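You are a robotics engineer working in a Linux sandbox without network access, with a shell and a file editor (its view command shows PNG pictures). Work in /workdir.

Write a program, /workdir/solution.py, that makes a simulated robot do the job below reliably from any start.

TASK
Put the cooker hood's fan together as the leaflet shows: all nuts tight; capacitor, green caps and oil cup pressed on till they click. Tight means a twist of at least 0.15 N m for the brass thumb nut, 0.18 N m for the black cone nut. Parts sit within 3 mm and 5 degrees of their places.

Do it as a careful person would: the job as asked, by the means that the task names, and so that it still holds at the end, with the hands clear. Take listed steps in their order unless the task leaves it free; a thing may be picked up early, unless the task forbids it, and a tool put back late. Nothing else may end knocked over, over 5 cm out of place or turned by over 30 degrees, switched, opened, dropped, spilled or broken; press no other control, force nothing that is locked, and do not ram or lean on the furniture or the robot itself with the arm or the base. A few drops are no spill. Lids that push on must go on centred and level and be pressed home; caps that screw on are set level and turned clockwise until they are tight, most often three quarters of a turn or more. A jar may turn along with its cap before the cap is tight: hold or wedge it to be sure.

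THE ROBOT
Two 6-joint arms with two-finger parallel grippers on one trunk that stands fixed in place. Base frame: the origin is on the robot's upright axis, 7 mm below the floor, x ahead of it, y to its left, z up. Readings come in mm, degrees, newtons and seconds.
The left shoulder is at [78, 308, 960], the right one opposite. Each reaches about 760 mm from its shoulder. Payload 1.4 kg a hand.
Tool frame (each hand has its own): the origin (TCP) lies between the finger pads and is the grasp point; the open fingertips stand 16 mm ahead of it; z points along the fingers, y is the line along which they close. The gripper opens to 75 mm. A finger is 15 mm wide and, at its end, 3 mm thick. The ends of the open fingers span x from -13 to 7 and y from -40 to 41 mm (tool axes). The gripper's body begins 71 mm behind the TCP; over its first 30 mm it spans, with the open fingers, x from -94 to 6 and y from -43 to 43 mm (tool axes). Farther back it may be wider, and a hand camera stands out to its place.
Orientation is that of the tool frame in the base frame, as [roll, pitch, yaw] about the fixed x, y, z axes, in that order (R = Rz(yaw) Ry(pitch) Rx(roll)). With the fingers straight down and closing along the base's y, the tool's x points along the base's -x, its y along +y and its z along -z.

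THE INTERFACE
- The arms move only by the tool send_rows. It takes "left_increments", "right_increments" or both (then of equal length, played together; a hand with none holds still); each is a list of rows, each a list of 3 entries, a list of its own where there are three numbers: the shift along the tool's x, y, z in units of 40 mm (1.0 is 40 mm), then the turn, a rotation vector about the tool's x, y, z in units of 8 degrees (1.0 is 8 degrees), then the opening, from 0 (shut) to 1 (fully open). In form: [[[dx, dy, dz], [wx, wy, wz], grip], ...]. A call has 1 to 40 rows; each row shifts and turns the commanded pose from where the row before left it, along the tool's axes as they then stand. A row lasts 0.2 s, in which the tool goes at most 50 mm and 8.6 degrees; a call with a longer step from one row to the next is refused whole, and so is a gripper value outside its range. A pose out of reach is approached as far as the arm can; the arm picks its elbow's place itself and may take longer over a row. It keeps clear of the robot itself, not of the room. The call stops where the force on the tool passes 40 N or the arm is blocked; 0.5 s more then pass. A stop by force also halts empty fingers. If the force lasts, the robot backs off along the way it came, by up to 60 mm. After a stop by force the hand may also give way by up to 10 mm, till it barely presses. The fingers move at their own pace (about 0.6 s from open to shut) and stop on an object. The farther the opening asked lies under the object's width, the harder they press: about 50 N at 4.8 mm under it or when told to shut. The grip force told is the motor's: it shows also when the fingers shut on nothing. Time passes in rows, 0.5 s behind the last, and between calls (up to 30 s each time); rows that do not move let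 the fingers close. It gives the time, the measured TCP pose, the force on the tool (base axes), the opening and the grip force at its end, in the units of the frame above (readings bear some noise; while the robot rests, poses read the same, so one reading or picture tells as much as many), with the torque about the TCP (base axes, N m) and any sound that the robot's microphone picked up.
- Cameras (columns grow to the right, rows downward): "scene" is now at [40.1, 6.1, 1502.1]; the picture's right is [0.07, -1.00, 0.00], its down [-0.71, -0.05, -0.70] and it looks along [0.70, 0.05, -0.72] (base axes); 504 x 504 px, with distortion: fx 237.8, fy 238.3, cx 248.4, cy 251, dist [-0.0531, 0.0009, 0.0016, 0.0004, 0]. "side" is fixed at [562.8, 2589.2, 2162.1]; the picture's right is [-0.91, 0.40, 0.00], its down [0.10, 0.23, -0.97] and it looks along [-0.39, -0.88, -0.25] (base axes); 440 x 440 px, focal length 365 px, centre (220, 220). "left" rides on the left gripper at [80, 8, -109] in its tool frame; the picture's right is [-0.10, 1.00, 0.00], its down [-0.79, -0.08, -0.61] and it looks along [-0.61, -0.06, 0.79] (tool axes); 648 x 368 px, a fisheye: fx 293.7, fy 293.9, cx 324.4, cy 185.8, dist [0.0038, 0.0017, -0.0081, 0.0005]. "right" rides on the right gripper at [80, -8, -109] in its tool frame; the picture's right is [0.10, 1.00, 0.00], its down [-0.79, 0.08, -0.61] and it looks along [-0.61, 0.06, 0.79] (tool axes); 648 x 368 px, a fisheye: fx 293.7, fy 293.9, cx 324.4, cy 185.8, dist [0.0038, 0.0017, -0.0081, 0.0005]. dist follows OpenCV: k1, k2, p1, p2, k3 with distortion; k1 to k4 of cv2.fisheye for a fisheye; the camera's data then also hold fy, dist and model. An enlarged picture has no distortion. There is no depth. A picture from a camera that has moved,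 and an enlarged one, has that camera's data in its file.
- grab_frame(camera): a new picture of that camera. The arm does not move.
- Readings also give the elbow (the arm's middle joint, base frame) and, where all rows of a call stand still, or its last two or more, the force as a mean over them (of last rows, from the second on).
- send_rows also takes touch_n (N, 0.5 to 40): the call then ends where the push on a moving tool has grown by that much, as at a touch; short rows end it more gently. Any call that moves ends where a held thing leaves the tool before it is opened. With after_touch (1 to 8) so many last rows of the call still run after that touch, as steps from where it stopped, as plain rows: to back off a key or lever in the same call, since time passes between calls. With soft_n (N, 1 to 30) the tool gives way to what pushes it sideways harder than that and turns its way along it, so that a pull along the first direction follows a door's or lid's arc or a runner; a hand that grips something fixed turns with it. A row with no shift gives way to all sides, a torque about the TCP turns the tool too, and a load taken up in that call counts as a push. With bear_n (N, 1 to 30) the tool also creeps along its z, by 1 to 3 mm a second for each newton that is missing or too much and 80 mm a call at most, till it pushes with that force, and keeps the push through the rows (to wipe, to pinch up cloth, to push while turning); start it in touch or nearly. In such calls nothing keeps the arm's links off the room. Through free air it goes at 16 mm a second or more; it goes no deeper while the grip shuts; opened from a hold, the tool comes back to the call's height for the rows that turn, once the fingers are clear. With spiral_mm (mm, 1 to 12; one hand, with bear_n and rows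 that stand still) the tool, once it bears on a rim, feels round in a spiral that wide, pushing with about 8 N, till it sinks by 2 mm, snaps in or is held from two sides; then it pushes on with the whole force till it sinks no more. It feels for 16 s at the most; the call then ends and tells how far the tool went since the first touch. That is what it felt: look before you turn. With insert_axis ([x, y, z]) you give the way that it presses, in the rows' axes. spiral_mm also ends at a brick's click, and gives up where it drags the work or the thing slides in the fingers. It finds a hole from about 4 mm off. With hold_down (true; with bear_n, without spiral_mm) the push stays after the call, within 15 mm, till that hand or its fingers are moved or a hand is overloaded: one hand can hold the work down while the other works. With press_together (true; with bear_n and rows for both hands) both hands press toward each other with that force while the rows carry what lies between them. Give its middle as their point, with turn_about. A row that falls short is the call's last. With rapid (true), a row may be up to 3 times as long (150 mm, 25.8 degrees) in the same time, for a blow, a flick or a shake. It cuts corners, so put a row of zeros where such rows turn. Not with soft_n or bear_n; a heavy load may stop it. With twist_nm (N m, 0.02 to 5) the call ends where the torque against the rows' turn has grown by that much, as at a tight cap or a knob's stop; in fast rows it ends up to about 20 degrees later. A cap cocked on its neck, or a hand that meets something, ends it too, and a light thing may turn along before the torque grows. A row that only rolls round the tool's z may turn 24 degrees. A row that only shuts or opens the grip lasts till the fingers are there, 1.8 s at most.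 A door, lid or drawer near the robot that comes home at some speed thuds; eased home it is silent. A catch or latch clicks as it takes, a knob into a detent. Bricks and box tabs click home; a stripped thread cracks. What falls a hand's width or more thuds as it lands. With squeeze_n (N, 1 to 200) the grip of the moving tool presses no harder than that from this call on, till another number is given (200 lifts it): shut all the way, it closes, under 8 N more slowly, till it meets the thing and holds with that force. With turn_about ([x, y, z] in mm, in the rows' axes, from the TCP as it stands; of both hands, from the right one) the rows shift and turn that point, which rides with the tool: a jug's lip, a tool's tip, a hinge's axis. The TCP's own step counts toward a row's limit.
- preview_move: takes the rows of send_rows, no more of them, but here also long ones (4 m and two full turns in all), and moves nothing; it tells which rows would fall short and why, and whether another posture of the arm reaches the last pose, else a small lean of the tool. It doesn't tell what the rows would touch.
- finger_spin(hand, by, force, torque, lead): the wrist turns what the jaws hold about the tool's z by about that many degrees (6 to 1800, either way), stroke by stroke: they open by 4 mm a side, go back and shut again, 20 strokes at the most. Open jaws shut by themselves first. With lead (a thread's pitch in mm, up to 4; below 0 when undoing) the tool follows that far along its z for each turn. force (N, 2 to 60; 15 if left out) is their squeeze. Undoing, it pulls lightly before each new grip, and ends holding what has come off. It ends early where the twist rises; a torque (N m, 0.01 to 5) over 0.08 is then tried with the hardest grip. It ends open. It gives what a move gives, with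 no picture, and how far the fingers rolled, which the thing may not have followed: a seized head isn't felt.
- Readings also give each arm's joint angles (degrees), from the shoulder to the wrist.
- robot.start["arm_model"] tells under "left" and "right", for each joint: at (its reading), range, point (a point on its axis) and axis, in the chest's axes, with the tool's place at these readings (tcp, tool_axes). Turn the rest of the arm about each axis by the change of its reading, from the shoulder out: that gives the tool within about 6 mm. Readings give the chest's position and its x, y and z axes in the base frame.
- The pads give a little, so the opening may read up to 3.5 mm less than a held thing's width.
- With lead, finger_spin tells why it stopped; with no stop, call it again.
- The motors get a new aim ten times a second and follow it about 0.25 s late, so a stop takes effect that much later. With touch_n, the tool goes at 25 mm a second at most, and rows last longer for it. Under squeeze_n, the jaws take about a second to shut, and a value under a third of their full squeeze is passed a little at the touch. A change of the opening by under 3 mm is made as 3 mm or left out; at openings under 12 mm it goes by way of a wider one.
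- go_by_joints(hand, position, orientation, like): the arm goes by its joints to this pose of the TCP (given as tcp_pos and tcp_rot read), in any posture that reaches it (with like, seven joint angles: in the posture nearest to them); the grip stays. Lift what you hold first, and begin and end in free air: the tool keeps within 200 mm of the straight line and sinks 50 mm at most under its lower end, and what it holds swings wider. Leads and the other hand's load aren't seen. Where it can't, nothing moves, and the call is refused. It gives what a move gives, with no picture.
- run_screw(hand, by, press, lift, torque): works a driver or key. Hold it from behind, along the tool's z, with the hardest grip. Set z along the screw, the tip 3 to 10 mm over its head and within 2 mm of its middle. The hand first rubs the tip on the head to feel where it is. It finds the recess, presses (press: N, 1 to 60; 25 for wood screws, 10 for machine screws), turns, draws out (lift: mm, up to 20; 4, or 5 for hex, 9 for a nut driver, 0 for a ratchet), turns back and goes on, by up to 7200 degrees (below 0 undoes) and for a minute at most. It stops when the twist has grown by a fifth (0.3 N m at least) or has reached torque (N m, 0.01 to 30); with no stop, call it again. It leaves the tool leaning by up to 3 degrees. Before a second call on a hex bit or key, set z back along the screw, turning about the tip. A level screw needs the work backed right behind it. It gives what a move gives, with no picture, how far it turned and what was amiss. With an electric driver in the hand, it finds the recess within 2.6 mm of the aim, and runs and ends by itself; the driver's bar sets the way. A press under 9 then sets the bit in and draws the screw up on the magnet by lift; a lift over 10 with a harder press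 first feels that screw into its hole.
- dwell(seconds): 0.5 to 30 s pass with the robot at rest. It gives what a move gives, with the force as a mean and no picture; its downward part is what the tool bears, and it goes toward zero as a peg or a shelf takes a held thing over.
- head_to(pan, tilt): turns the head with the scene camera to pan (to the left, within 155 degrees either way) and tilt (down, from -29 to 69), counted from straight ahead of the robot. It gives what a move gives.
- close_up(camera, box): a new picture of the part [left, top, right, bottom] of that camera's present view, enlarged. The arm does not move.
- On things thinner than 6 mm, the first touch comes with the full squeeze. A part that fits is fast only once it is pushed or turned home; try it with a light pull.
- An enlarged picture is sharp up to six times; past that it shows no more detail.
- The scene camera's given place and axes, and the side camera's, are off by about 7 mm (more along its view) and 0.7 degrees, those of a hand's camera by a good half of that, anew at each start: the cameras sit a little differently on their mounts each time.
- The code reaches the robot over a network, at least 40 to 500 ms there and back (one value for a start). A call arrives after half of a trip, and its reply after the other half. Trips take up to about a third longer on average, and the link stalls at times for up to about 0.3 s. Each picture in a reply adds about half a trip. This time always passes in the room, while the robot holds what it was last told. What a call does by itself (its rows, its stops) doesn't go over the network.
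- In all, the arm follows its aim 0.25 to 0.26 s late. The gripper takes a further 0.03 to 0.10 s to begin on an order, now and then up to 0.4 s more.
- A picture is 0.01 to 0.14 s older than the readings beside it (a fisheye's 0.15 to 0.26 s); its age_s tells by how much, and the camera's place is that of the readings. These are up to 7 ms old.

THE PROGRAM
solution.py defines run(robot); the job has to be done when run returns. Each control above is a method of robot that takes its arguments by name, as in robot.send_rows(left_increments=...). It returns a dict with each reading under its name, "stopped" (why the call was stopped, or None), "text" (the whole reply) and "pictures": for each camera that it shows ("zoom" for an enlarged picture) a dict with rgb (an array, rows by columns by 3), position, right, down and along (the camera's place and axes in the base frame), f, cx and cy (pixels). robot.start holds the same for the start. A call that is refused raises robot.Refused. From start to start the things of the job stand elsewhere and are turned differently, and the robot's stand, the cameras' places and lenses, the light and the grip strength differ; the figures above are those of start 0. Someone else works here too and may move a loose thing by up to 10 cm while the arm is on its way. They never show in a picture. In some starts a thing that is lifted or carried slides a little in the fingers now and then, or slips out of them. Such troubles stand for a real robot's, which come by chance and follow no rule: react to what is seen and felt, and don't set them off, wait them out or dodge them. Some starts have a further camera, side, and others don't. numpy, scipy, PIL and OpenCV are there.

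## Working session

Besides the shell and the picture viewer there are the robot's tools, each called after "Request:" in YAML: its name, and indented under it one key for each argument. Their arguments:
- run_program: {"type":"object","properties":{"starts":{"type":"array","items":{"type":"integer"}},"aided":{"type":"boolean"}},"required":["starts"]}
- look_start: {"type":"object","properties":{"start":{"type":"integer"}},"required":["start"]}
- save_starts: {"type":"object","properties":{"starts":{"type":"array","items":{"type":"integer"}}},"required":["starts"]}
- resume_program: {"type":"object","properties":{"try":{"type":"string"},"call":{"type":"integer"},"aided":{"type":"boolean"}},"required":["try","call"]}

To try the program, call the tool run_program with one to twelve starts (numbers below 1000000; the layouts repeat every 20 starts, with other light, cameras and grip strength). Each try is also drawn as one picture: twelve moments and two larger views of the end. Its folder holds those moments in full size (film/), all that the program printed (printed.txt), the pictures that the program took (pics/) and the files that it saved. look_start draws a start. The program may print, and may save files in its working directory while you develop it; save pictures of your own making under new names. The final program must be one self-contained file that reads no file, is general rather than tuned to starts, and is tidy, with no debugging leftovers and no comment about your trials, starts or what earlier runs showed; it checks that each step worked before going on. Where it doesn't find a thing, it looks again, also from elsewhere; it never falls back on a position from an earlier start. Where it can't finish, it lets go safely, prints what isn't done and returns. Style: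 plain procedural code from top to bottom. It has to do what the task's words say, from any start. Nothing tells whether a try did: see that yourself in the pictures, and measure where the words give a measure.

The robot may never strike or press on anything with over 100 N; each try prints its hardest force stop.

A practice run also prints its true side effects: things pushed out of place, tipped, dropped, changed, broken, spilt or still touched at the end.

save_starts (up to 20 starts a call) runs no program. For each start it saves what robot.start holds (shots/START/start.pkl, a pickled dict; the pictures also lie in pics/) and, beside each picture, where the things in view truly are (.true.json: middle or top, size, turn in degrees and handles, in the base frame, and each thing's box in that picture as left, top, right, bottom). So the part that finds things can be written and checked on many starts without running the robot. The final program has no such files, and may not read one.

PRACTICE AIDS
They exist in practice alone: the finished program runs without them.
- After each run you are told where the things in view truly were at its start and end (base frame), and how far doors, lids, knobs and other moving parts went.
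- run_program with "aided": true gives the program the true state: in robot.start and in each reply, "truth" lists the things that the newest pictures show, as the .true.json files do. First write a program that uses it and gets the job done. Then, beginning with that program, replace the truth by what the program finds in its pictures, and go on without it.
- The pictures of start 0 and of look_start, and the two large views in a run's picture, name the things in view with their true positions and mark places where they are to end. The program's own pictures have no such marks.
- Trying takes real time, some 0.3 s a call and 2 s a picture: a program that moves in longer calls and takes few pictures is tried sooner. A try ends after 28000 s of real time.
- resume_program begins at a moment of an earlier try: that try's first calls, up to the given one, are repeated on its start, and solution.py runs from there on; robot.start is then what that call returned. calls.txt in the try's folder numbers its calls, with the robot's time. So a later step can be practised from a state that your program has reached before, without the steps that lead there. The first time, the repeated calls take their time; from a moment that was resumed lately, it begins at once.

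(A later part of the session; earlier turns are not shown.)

```bash
cd /workdir && ls && cat tmp/x.py && cat tmp/dv.py && wc -l src/*.py
```

```text
pics
runs
shots
solution.py
src
start0
tmp
tools
def run(robot):
    def f():
        resume(robot,'026_start0','7');level_plate();nuts=fitted('thumb nut')
        for p in fitted():p['seat']=pose(rot_z(heading(p['seat'][:3,0])),(*p['seat'][:2,3],p['seat'][2,3] if p['kind']=='thumb nut' else STEPS[p['kind']][1]))
        for p,s in zip(nuts,STUDS):p['home']=False;p['goal']=home_of('thumb nut',s)
        for p in nuts:note('SCREWED',screw_down(p));p['home']=True;p['seat']=p['goal']
        save_state('7');stages(8,16)
    guarded(f)
def save_state(name):
    note('STATE',name,'cpu',time.process_time())
    pickle.dump((ARM,{k:v for k,v in WORLD.items() if k!='robot'},DEV['calls'],DEV['n']),open('state_%s.pkl'%name,'wb'))
def resume(robot,run,name):
    a,w,c,*n=pickle.load(open('/workdir/runs/%s/state_%s.pkl'%(run,name),'rb'));ARM.update(a);WORLD.update(w);WORLD['robot']=robot;DEV['calls']=0;DEV['n']=n[0] if n else 100
    if run<'028':
        W=WORLD;W['table']-=1.8;W['bench']=shifted(W['bench'],-1.8*UP);W['mats']=[(shifted(f,-1.8*UP),c) for f,c in W['mats']]
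        for p in [W['plate']]+W['parts']:
            p['pose']=shifted(p['pose'],-1.8*UP)
            if 'seat' in p:p['seat']=p['goal']=shifted(p['seat'],1.8*UP)
            if 'weight' in p:p['weight']*=.8
def stages(first,last):
    todo=[(k,pl) for k,(places,_,_) in STEPS.items() for pl in places]
    for i in range(first,last+1):
        note('==== STEP',i,todo[i][0]);mount(*todo[i]);save_state(str(i))
def guarded(f):
    try:f()
    except Exception:note(traceback.format_exc());print('FAILED')
_note=note
def note(*w):
    _note(*w)
    if w and w[0]=='==== STEP':DEV['step_at']=DEV['calls']
    if DEV.get('calls',0)-DEV.get('step_at',1e9)>DEV.get('limit',330):
        DEV['step_at']=1e9;raise Exception('dev limit')
    82 src/base0.py
    81 src/exp0.py
    28 src/m0_head.py
   192 src/m1_geometry.py
   105 src/m2_shapes.py
   203 src/m3_arm.py
   161 src/m4_paths.py
   283 src/m5_vision.py
   146 src/m6_calibrate.py
   265 src/m7_find.py
   343 src/m8_handle.py
   286 src/m8b_seat.py
    71 src/m8c_screw.py
   112 src/m8d_plate.py
   106 src/m9_run.py
   118 src/vis0.py
  2582 total
```

```bash
cd /workdir && cat src/m0_head.py src/m1_geometry.py src/m2_shapes.py src/m3_arm.py
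```

```text
"""Puts the cooker hood's fan together as its leaflet shows.

The arms calibrate themselves on the back plate, find the parts with the hand
cameras and pull the plate within reach. Then each part is stood upright if need
be, picked, lined up by eye, seated, pressed or screwed home, and checked.

Lengths are in mm, angles in degrees, poses are 4 x 4 matrices in the base frame.
"""
import heapq
import itertools
import math
import pickle, time, traceback  #DEV

import cv2
import numpy as np

cv2.setNumThreads(1)  #DEV
np.set_printoptions(precision=2, suppress=True, linewidth=220)  #DEV
SIDE = {'left': 1.0, 'right': -1.0}
OTHER = {'left': 'right', 'right': 'left'}
UP = np.array([0.0, 0.0, 1.0])

ARM = {}     # for each hand: its readings, command, calibration and load
WORLD = {}   # the robot, the table, the mats, the plate and the parts
DEV = {'n': 0, 'log': None, 'save': True}  #DEV
def note(*words):  #DEV
    DEV['log'] = DEV['log'] or open('log.txt', 'w')  #DEV
    print('%4.0f %4d' % (WORLD.get('clock', 0), DEV.get('calls', 0)), *[round(float(w), 2) if isinstance(w, (float, np.floating)) else w for w in words], file=DEV['log'], flush=True)  #DEV
# ---------------------------------------------------------------- geometry

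def rot_x(angle):
    c, s = math.cos(math.radians(angle)), math.sin(math.radians(angle))
    return np.array([[1, 0, 0], [0, c, -s], [0, s, c]])


def rot_y(angle):
    c, s = math.cos(math.radians(angle)), math.sin(math.radians(angle))
    return np.array([[c, 0, s], [0, 1, 0], [-s, 0, c]])


def rot_z(angle):
    c, s = math.cos(math.radians(angle)), math.sin(math.radians(angle))
    return np.array([[c, -s, 0], [s, c, 0], [0, 0, 1]])


def pose(rotation, position=(0, 0, 0)):
    out = np.eye(4)
    out[:3, :3], out[:3, 3] = rotation, position
    return out


def shifted(frame, offset):
    return pose(frame[:3, :3], frame[:3, 3] + offset)


def turned_about(frame, point, rotation):
    return pose(rotation, point - rotation @ point) @ frame


def apply(frame, points):
    return np.asarray(points, float) @ frame[:3, :3].T + frame[:3, 3]


def invert(frame):
    return pose(frame[:3, :3].T, -frame[:3, :3].T @ frame[:3, 3])


def rotation_of(vector):
    return cv2.Rodrigues(np.radians(np.asarray(vector, float)))[0]


def vector_of(rotation):
    return np.degrees(cv2.Rodrigues(rotation)[0].ravel())


def offset_pose(six):
    return pose(rotation_of(six[3:]), six[:3])


def difference(goal, frame):
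    """The shift and the turn, in base axes, that take frame to goal."""
    return np.r_[goal[:3, 3] - frame[:3, 3], vector_of(goal[:3, :3] @ frame[:3, :3].T)]


def length(vector):
    return math.hypot(*vector)


def unit(vector):
    return np.asarray(vector, float) / max(length(vector), 1e-9)


def heading(vector):
    return math.degrees(math.atan2(vector[1], vector[0]))


def angle_between(a, b):
    return math.degrees(math.acos(max(-1.0, min(1.0, unit(a) @ unit(b)))))


def swing(a, b):
    """The shortest rotation that takes direction a to direction b."""
    return rotation_of(unit(np.cross(a, b)) * angle_between(a, b))


def tilt_of(frame):
    return angle_between(frame[:3, 2], UP)


def spread(*sigmas):
    """Covariance of a pose from the sigmas of its shift and turn."""
    return np.diag(np.square(sigmas, dtype=float))


# -------------------------------------------------------------- kinematics

JOINT_LOW = np.array([-100.0, -60, 41, -83, 10, -112])
JOINT_HIGH = np.array([100.0, 110, 160, 83.5, 170, 112])
FINGERS_DOWN = np.diag([-1.0, 1.0, -1.0])
WRIST_TO_TCP = np.array([44.0, 0.0, 166.3])
CAMERA_MOUNT = {'left': pose(rot_z(95.585) @ rot_x(-37.728), [80.65, 6.7, -110.1]),
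                'right': pose(rot_z(84.376) @ rot_x(-37.735), [79.27, -7.57, -110.3])}

# A calibration has four rows: the joints' zeros, their sag under the arm's weight,
# the error of the camera's mount and the error of the shoulder's place.
CALIBRATION_GUESS = np.array([[0, 0.4, 0.3, -1.4, 0, 0], [0, 0.3, 0, 0.3, -0.43, 0], [0] * 6, [0, 0, 0, 0, -1, 0]])
CALIBRATION_SIGMA = np.array([[1.2, 1.2, 1.2, 2.5, 2.5, 2.5], [0.3] * 6,
                              [3, 3, 10, 0.3, 0.3, 0.3], [6, 6, 6, 0.8, 0.8, 0.8]])


def shoulder(hand):
    return np.array([60.0, 300.0 * SIDE[hand], 960.0])


def forward(hand, q):
    """The tool's pose as the robot reckons it from these joint angles."""
    side = SIDE[hand]
    wrist = rot_y(q[1] + q[2] + q[3] - 180)
    tool = wrist @ rot_x(side * (q[4] - 90)) @ rot_z(side * q[5]) @ FINGERS_DOWN
    place = (rot_y(q[1])[:, 2] * 264 + rot_y(q[1] + q[2] - 90) @ (245, 0, 60)
             - wrist[:, 2] * 74 + tool @ WRIST_TO_TCP + (20, 0, 0))
    slew = rot_z(-side * q[0])
    return pose(slew @ tool, slew @ place + shoulder(hand))


def inverse(hand, frame):
    """The inverse of forward, or None where the arm is too short."""
    side = SIDE[hand]
    wrist = frame[:3, 3] - frame[:3, :3] @ WRIST_TO_TCP - shoulder(hand)
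    slew = heading(wrist)
    m = rot_z(-slew) @ frame[:3, :3] @ FINGERS_DOWN
    pitch = math.atan2(m[0, 2], m[2, 2])
    out = length(wrist[:2]) + 74 * math.sin(pitch) - 20
    high = wrist[2] + 74 * math.cos(pitch)
    forearm = math.hypot(245, 60)
    cosine = (out ** 2 + high ** 2 - 264 ** 2 - forearm ** 2) / (2 * 264 * forearm)
    if abs(cosine) > 1:
        return None
    elbow = math.acos(cosine)
    upper = math.atan2(out, high) - math.atan2(forearm * math.sin(elbow), 264 + forearm * cosine)
    lower = elbow + math.atan2(60, 245)
    roll = math.atan2(-m[1, 2], math.hypot(m[1, 0], m[1, 1]))
    angles = np.degrees([0, upper, lower, pitch + math.pi - upper - lower,
                         math.pi / 2 + side * roll, side * math.atan2(m[1, 0], m[1, 1])])
    angles[0] = -side * slew
    return angles


def weight_on(q):
    """How hard the arm's own weight loads each joint, in rough units."""
    pitch, roll = math.radians(q[1] + q[2] + q[3] - 180), math.radians(q[4] - 90)
    upper, lower = math.sin(math.radians(q[1])), math.sin(math.radians(q[1] + q[2] - 13.76))
    wrist = -math.sin(pitch) * math.cos(roll)
    return np.array([0, upper + 0.6 * lower + 0.15 * wrist, lower + 0.25 * wrist, wrist,
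                     math.sin(roll) * math.cos(pitch), 0])


def shoulder_error(hand, calibration):
    error = calibration[3]
    return shifted(turned_about(np.eye(4), shoulder(hand), rotation_of(error[3:])), error[:3])


def true_tool(hand, calibration, q):
    """Where the tool really is when the joints read q."""
    angles = q + calibration[0] + calibration[1] * weight_on(q)
    return shoulder_error(hand, calibration) @ forward(hand, angles)


def camera_mount(hand, calibration):
    return CAMERA_MOUNT[hand] @ offset_pose(calibration[2])


def tool_at(hand, q):
    return true_tool(hand, ARM[hand]['calibration'], q)


def tool_now(hand):
    return tool_at(hand, ARM[hand]['q'])


def joints_for(hand, frame, room=0.0):
    """The readings at which the tool really is at frame, or None if out of reach."""
    calibration = ARM[hand]['calibration']
    q = inverse(hand, invert(shoulder_error(hand, calibration)) @ frame)
    if q is None:
        return None
    q = q - calibration[0]
    q = q - calibration[1] * weight_on(q)
    return q if room_in_joints(q) >= room else None


def room_in_joints(q):
    return min((q - JOINT_LOW).min(), (JOINT_HIGH - q).min())


def jacobian(hand, q, point):
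    """Shift and turn, per degree of each joint, of a point given in the tool's frame."""
    frames = [forward(hand, q + step) @ pose(np.eye(3), point)
              for step in np.vstack([np.zeros(6), 0.05 * np.eye(6)])]
    return np.array([difference(frame, frames[0]) for frame in frames[1:]]).T / 0.05
# ------------------------------------------------------------------ shapes

def circle(radius, step):
    count = max(8, int(2 * math.pi * radius / step))
    angles = (np.arange(count) + 0.37) * 2 * math.pi / count
    return np.c_[np.cos(angles), np.sin(angles), np.zeros(count)]


def spaced(a, b, step):
    a, b = np.array(a, float), np.array(b, float)
    count = max(1, round(length(b - a) / step))
    return a + ((np.arange(count) + 0.5) / count)[:, None] * (b - a)


def box_corners(box):
    return np.array(list(itertools.product(*zip(*box))))


def make_shape(lathes, blocks=(), step=1.0):
    """A solid of turned pieces (centre, profile of radius and height) and blocks (low, high, yaw).

    It holds its creases and walls, which cameras see, and a skin of points for the
    hands to keep clear of.
    """
    cones, creases, tangents, walls, skin = [], [], [], [], []
    for (x, y), profile in lathes:
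        profile = np.array(profile, float)
        for i, (radius, z) in enumerate(profile):
            ends = i in (0, len(profile) - 1)
            sharp = ends or angle_between(profile[i] - profile[i - 1], profile[i + 1] - profile[i]) > 32
            if radius and sharp and not (i and np.array_equal(profile[i], profile[0])):
                ring = circle(radius, min(step, radius / 2.5))
                creases.append(ring * radius + (x, y, z))
                tangents.append(np.cross(UP, ring) * 2 * math.pi * radius / len(ring))
            skin.append(circle(radius, step + 3) * radius + (x, y, z))
        for a, b in zip(profile, profile[1:]):
            cones.append((x, y, *a, *b))
            skin += [circle(r, 2 * step + 4) * r + (x, y, z) for r, z in spaced(a, b, 2 * step + 4)]
            if a[1] != b[1]:
                levels = spaced(a, b, step)
                walls += [(x, y, r, z, (b[0] - a[0]) / (b[1] - a[1]), abs(b[1] - a[1]) / len(levels))
                          for r, z in levels]
    blocks = [(np.array(low), np.array(high), rot_z(yaw)) for low, high, yaw in blocks]
    for low, high, turn in blocks:
        for a, b in itertools.combinations(box_corners((low, high)), 2):
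            if np.count_nonzero(a - b) == 1:
                line = spaced(a, b, step) @ turn.T
                beside = line[:, None] + box_corners(0.05 * np.outer((-1, 1), a == b)) @ turn.T
                filled = np.any([((lo < beside @ r) & (beside @ r < hi)).all(axis=2) for lo, hi, r in blocks], axis=0)
                creases.append(line[filled.sum(axis=1) % 4 > 0])
                tangents.append(np.tile(turn @ (b - a) / len(line), (len(creases[-1]), 1)))
                skin.append(np.vstack([a, b, spaced(a, b, step + 3)]) @ turn.T)
    skin = np.vstack(skin)
    centre = np.array([0, 0, skin[:, 2].max() / 2])
    return {'cones': np.reshape(cones, (-1, 6)), 'walls': np.reshape(walls, (-1, 6)), 'blocks': blocks,
            'creases': np.vstack(creases), 'tangents': np.vstack(tangents), 'skin': skin,
            'centre': centre, 'height': skin[:, 2].max(), 'girth': np.hypot(*skin.T[:2]).max(),
            'size': np.linalg.norm(skin - centre, axis=1).max()}


def tube(inner, outer, bottom, top):
    return [(inner, bottom), (outer, bottom), (outer, top), (inner, top), (inner, bottom)]


AXIS = (0.0, 0.0)
STUD_ANGLES, POST_ANGLES = (90, 210, 330), (20, 160, 270)
STUDS = [tuple(62 * rot_z(angle)[:2, 0]) for angle in STUD_ANGLES]
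POSTS = [tuple(100 * rot_z(angle)[:2, 0]) for angle in POST_ANGLES]
PLATE_SLAB = np.array([115.55, 110.6, 11.4])
MAT_HEIGHT = 10.0

SHAPES = {
    'plate': make_shape(
        [(post, [(4.95, 12), (4.95, 117.7), (2.9, 117.7), (2.9, 130.6), (2, 131.6), (0, 131.6)]) for post in POSTS]
        + [(stud, [(2.65, 12), (2.65, 36.6), (1.9, 37.6), (0, 37.6)]) for stud in STUDS],
        [((-115.55, -110.6, 4.8), PLATE_SLAB, 0),
         ((69.4, -98.5, 12.6), (110, -94.45, 22.5), 0), ((69.4, -75.55, 12.6), (110, -71.5, 22.5), 0),
         ((69.4, -98.5, 12.6), (73.35, -71.5, 22.5), 0), ((106.05, -98.5, 12.6), (110, -71.5, 22.5), 0)], 3.5),
    'capacitor': make_shape([], [((-16, -9, 0), (16, 9, 34), 0)], 1.5),
    'rubber mount': make_shape([(AXIS, tube(3.5, 10, 0, 12))]),
    'motor': make_shape(
        [(AXIS, [(0, 0), (26, 0), (26, 31), (4, 31), (4, 65), (3, 65), (3, 72), (2, 73), (0, 73)])]
        + [(stud, tube(3.8, 11, 0, 4)) for stud in STUDS],
        [((15, -9, 0), (56, 9, 4), angle) for angle in STUD_ANGLES], 2),
    'thumb nut': make_shape(
        [(AXIS, [(3.35, 0), (7, 0), (7, 7), (11.1, 7), (11.1, 17.3), (10.6, 18), (3.35, 18), (3.35, 0)])]),
    'spacer': make_shape([(AXIS, tube(4.4, 9, 0, 12))]),
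    'impeller': make_shape(
        [(AXIS, [(4.4, 0), (64, 0), (64, 3), (12, 3), (12, 18), (4.4, 18), (4.4, 0)]),
         (AXIS, [(64, 3), (64, 42), (54, 42)])], step=2.5),
    'cone nut': make_shape(
        [(AXIS, [(0, 14), (4, 14), (4, 0), (13.8, 0.8), (13.8, 15)]),
         (AXIS, [(13.7, 15), (10.2, 23.7), (9.4, 24.8), (3.2, 29.5), (2.2, 29.9), (0, 29.9)])]),
    'housing': make_shape(
        [(AXIS, [(78, 104), (78, 0), (81, 0), (81, 108), (53, 108), (53, 122), (50, 122), (50, 105)])]
        + [(post, tube(3.9, 11, 104, 108)) for post in POSTS],
        [((-27.5, 74, 66), (27.5, 114.5, 105), 0)]
        + [((70, -9, 104), (94, 9, 108), angle) for angle in POST_ANGLES], 3),
    'green cap': make_shape([(AXIS, [(0, 12), (3.4, 12), (3.4, 0), (8, 0), (8, 16), (6, 18), (0, 18)])]),
    'grease guard': make_shape(
        [(AXIS, [(49, 0), (49, 8.5), (55, 8.5), (55, 11.5), (45, 11.5), (24.5, 24.5), (24.5, 27.5),
                 (18, 27.5), (18, 40.6), (16.6, 42), (0, 42)])], step=2.5),
    'oil cup': make_shape(
        [(AXIS, [(0, 26), (18.5, 26), (18.5, 0), (23, 0), (23, 26), (20, 29), (0, 29)])], step=1.5),
}
# -------------------------------------------------------------- arm control

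STIFFNESS = np.array([80.0, 80, 80, 10, 10, 10])      # N m for each radian
REST_BIAS = np.array([0, -0.2, -0.3, 0, 0, 0])
PAD = np.array([0.0, 0.0, 10.0])       # the middle of the finger pads, in the tool's frame
GEAR_GIVE = np.array([0.17, 0.04, 0, 0.03, 0.14, 0.11])


def take_readings(reply):
    WORLD['clock'] = reply['clock']  #DEV
    DEV['calls'] = DEV.get('calls', -1) + 1  #DEV
    for hand, arm in ARM.items():
        q = np.delete(np.array(reply[hand + '_joint angles']), 2)
        lever = jacobian(hand, q, (0, 0, 0))[:3]
        miss = reply[hand + '_tcp_pos'] - forward(hand, q)[:3, 3]
        store_joints(hand, q + np.linalg.solve(lever.T @ lever + 3 * np.eye(6), lever.T @ miss))
        arm['read'] = reply[hand + '_tcp_pos'], reply[hand + '_tcp_rot']
        arm['width'] = reply[hand + '_width']
        arm['force'] = np.array(reply[hand + '_contact_force'])
        arm['torque'] = np.array(reply[hand + '_wrist_torque'])


def drag(hand, q):
    """By how much each joint trails its command while it slides."""
    return np.array([0.42, 0.4 + 1.2 * abs(weight_on(q)[1]), 1.15, 1.3, 1.0, 0.9]) + 0.2 * np.abs(load_sag(hand, q))


def store_joints(hand, q):
    """Keeps the joint angles, less what the gears give under the present command."""
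    arm = ARM[hand]
    strain = arm.setdefault('aim', q) - q - REST_BIAS
    arm['q'] = q - GEAR_GIVE * np.clip(strain / drag(hand, q), -1, 1)


def go_by_joints(hand, position, orientation):
    """A move that also sets the command anew, so that it is known again."""
    roll, pitch, yaw = orientation
    aim = inverse(hand, pose(rot_z(yaw) @ rot_y(pitch) @ rot_x(roll), position))
    try:
        reply = WORLD['robot'].go_by_joints(hand=hand, position=list(position), orientation=list(orientation))
    except WORLD['robot'].Refused:
        note('REFUSED go_by_joints', traceback.format_exc()[-200:])  #DEV
        ARM[hand]['aim'] = ARM[hand]['q']
        return
    ARM[hand]['aim'] = ARM[hand]['q'] if aim is None else aim
    take_readings(reply)


def send(hand, aims, **options):
    """Plays joint commands as rows, and tells whether they all ran."""
    arm = ARM[hand]
    fine = [arm['aim']]
    for aim in aims:
        step = difference(forward(hand, aim), forward(hand, fine[-1]))
        pieces = 1 + int(max(length(step[:3]) / 46, length(step[3:]) / 8.3))
        fine += list(np.linspace(fine[-1], aim, pieces + 1)[1:])
    frames = [forward(hand, aim) for aim in fine]
    steps = [invert(a) @ b for a, b in zip(frames, frames[1:])]
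    rows = [[(step[:3, 3] / 40).tolist(), (vector_of(step[:3, :3]) / 8).tolist(), float(arm['opening']) / 75]
            for step in steps]
    arm['aim'] = fine[-1]
    for first in range(0, len(rows), 40):
        reply = WORLD['robot'].send_rows(**{hand + '_increments': rows[first:first + 40]}, **options)
        take_readings(reply)
        WORLD['clicks'] += 'click' in reply['text'] or 'snap' in reply['text']
        WORLD['stop'] = reply['stopped'] or ''
        odd = [l for l in reply['text'].split('\n') if not l.startswith(('left_', 'right_', 'chest', 'head', 'clock', 'right joints', 'left joints'))]  #DEV
        if odd: note('REPLY', hand, odd)  #DEV
        if reply['stopped'] or 'out of reach' in reply['text']:
            go_by_joints(hand, *arm['read'])
            return False
    return True


def lean(hand, q, force, point=None):
    """The extra command with which a point of the tool, by default its load's foot, pushes with this force."""
    if point is None:
        point = ARM[hand]['hold'][:3, 3] if ARM[hand]['part'] else PAD
    return jacobian(hand, q, point)[:3].T @ force * math.degrees(1) ** 2 / 1000 / STIFFNESS


def sag_per_newton(hand, q):
    return lean(hand, q, UP, apply(ARM[hand]['hold'], SHAPES[ARM[hand]['part']['kind']]['centre']))


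def load_sag(hand, q):
    part = ARM[hand]['part']
    return part['weight'] * sag_per_newton(hand, q) if part and 'weight' in part else 0


def at_rest(hand, q):
    """The command that holds the joints, and the load, at q without pulling them either way."""
    return q + REST_BIAS + load_sag(hand, q)


def leading_aims(hand, path):
    """Commands that run ahead of a joint path by just what friction takes."""
    q = ARM[hand]['q']
    way = np.clip((ARM[hand]['aim'] - at_rest(hand, q)) / drag(hand, q), -1, 1)
    aims = []
    for last, q in zip([q] + list(path), path):
        way = np.clip(way + (q - last) / 0.3, -1, 1)
        aims.append(at_rest(hand, q) + way * drag(hand, q))
    return aims


def follow(hand, path):
    aims = leading_aims(hand, path)
    done = send(hand, aims + [aims[-1], at_rest(hand, path[-1])])  #DEV
    if ARM[hand]['part'] and 'weight' in ARM[hand]['part']: note('residual', path[-1] - ARM[hand]['q'], sag_per_newton(hand, path[-1]))  #DEV
    return done  #DEV
    return send(hand, aims + [aims[-1], at_rest(hand, path[-1])])


def paced(hand, corners, speed, turn=7.8):
    """Rows along joint-space corners, of at most speed mm and turn degrees each, easing in and out."""
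    dense = [corners[0]] + [q for a, b in zip(corners, corners[1:]) for q in np.linspace(a, b, 9)[1:]]
    frames = [forward(hand, q) for q in dense]
    steps = [difference(b, a) for a, b in zip(frames, frames[1:])]
    times = np.cumsum([0] + [max(length(s[:3]) / speed, length(s[3:]) / turn, 1e-6) for s in steps])
    count = math.ceil(times[-1] + 2)
    rates = np.minimum(np.minimum(np.arange(1, count + 1) / 2, np.arange(count, 0, -1) / 3.3 - 0.12), 1)
    moments = np.cumsum(rates) / rates.sum() * times[-1]
    return list(np.array([np.interp(moments, times, column) for column in np.array(dense).T]).T)


def straight(hand, start, goal):
    """Joint angles along a straight line, as far as the arm reaches."""
    step = difference(goal, start)
    count = 1 + int(max(length(step[:3]) / 12, length(step[3:]) / 5))
    frames = [pose(rotation_of(step[3:] * t) @ start[:3, :3], start[:3, 3] + step[:3] * t)
              for t in np.linspace(0, 1, count + 1)[1:]]
    return list(itertools.takewhile(lambda q: q is not None, (joints_for(hand, f, -2.5) for f in frames)))


def glide(hand, goal, speed=12):
    """Moves the tool along a straight line."""
    corners = straight(hand, tool_now(hand), goal)
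    return bool(corners) and follow(hand, paced(hand, [ARM[hand]['q']] + corners, speed))


def bear_along(hand, goal, force, speed):
    """Moves the tool along a straight line while it pushes with a force."""
    path = paced(hand, [ARM[hand]['q']] + straight(hand, tool_now(hand), goal), speed)
    return send(hand, [aim + lean(hand, q, force) for q, aim in zip(path, leading_aims(hand, path))])


def push(hand, *forces):
    """Lets the held part, or the fingertips, push with these forces in turn."""
    arm = ARM[hand]
    aims = [arm['aim']]
    for force in forces:
        strain = lean(hand, arm['q'], force)
        sliding = np.clip(strain, -1, 1) * (1 if force[2] < -1 else np.array([0, 0, 0, 1, 1, 1]))
        aim = at_rest(hand, arm['q']) + strain + sliding * drag(hand, arm['q'])
        aims += list(np.linspace(aims[-1], aim, 4)[1:]) + [aim]
    return send(hand, aims[1:])


def nudge(hand, step):
    """Shifts sticking joints by fractions of a degree, with one short kick. Slew and elbow keep their command."""
    arm = ARM[hand]
    before = arm['q']
    anchor = np.clip(arm['aim'] - at_rest(hand, before), -1, 1) * (1, 0, 1, 0, 0, 0)
    if np.abs(step).max() > 1:
        aims = leading_aims(hand, [before + step * t for t in (0.5, 0.85, 1, 1)])
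        send(hand, [np.where(step, aim, at_rest(hand, before) + anchor) for aim in aims + [at_rest(hand, before + step)]])
        return
    way = np.sign(step) * (np.abs(step) > 0.04)
    which = (way > 0).astype(int), np.arange(6)
    kick = way * (drag(hand, before) + arm['stiction'][which] + 2.1 * np.abs(step))
    send(hand, [at_rest(hand, before) + anchor + kick, at_rest(hand, before + step) + anchor])
    short = way * (before + step - arm['q'])
    note('nudge', step, arm['q'] - before)  #DEV
    arm['stiction'][which] = np.clip(arm['stiction'][which] + np.clip(0.8 * short, -0.25, 0.25), -0.8, 2)


def correction(hand, error, point, yaw_lever=0.0):
    """The step of the shoulder and the wrist joints that removes a small error."""
    weights = np.array([1, 1, 1, 0, 0, math.radians(yaw_lever)])
    joints = [1, 3, 4, 5] if yaw_lever else [1, 3, 4]
    lever = jacobian(hand, ARM[hand]['q'], point)[:, joints] * weights[:, None]
    step = np.zeros(6)
    step[joints] = np.linalg.solve(lever.T @ lever + 0.02 * np.eye(len(joints)), lever.T @ (weights * error))
    return step


def trim(hand, goal, within=1.2, tries=4):
    """Brings the TCP the last millimetres to its goal."""
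    for _ in range(tries):
        error = difference(goal, tool_now(hand))
        if length(error[:3]) < within:
            break
        nudge(hand, np.clip(correction(hand, error, (0, 0, 0)), -2, 2))


def set_jaws(hand, opening, squeeze=200):
    ARM[hand]['opening'] = min(75, opening)
    send(hand, [ARM[hand]['aim']] * (2 if squeeze == 200 else 4), squeeze_n=squeeze)


def relax(hand):
    send(hand, [at_rest(hand, ARM[hand]['q'])])
```

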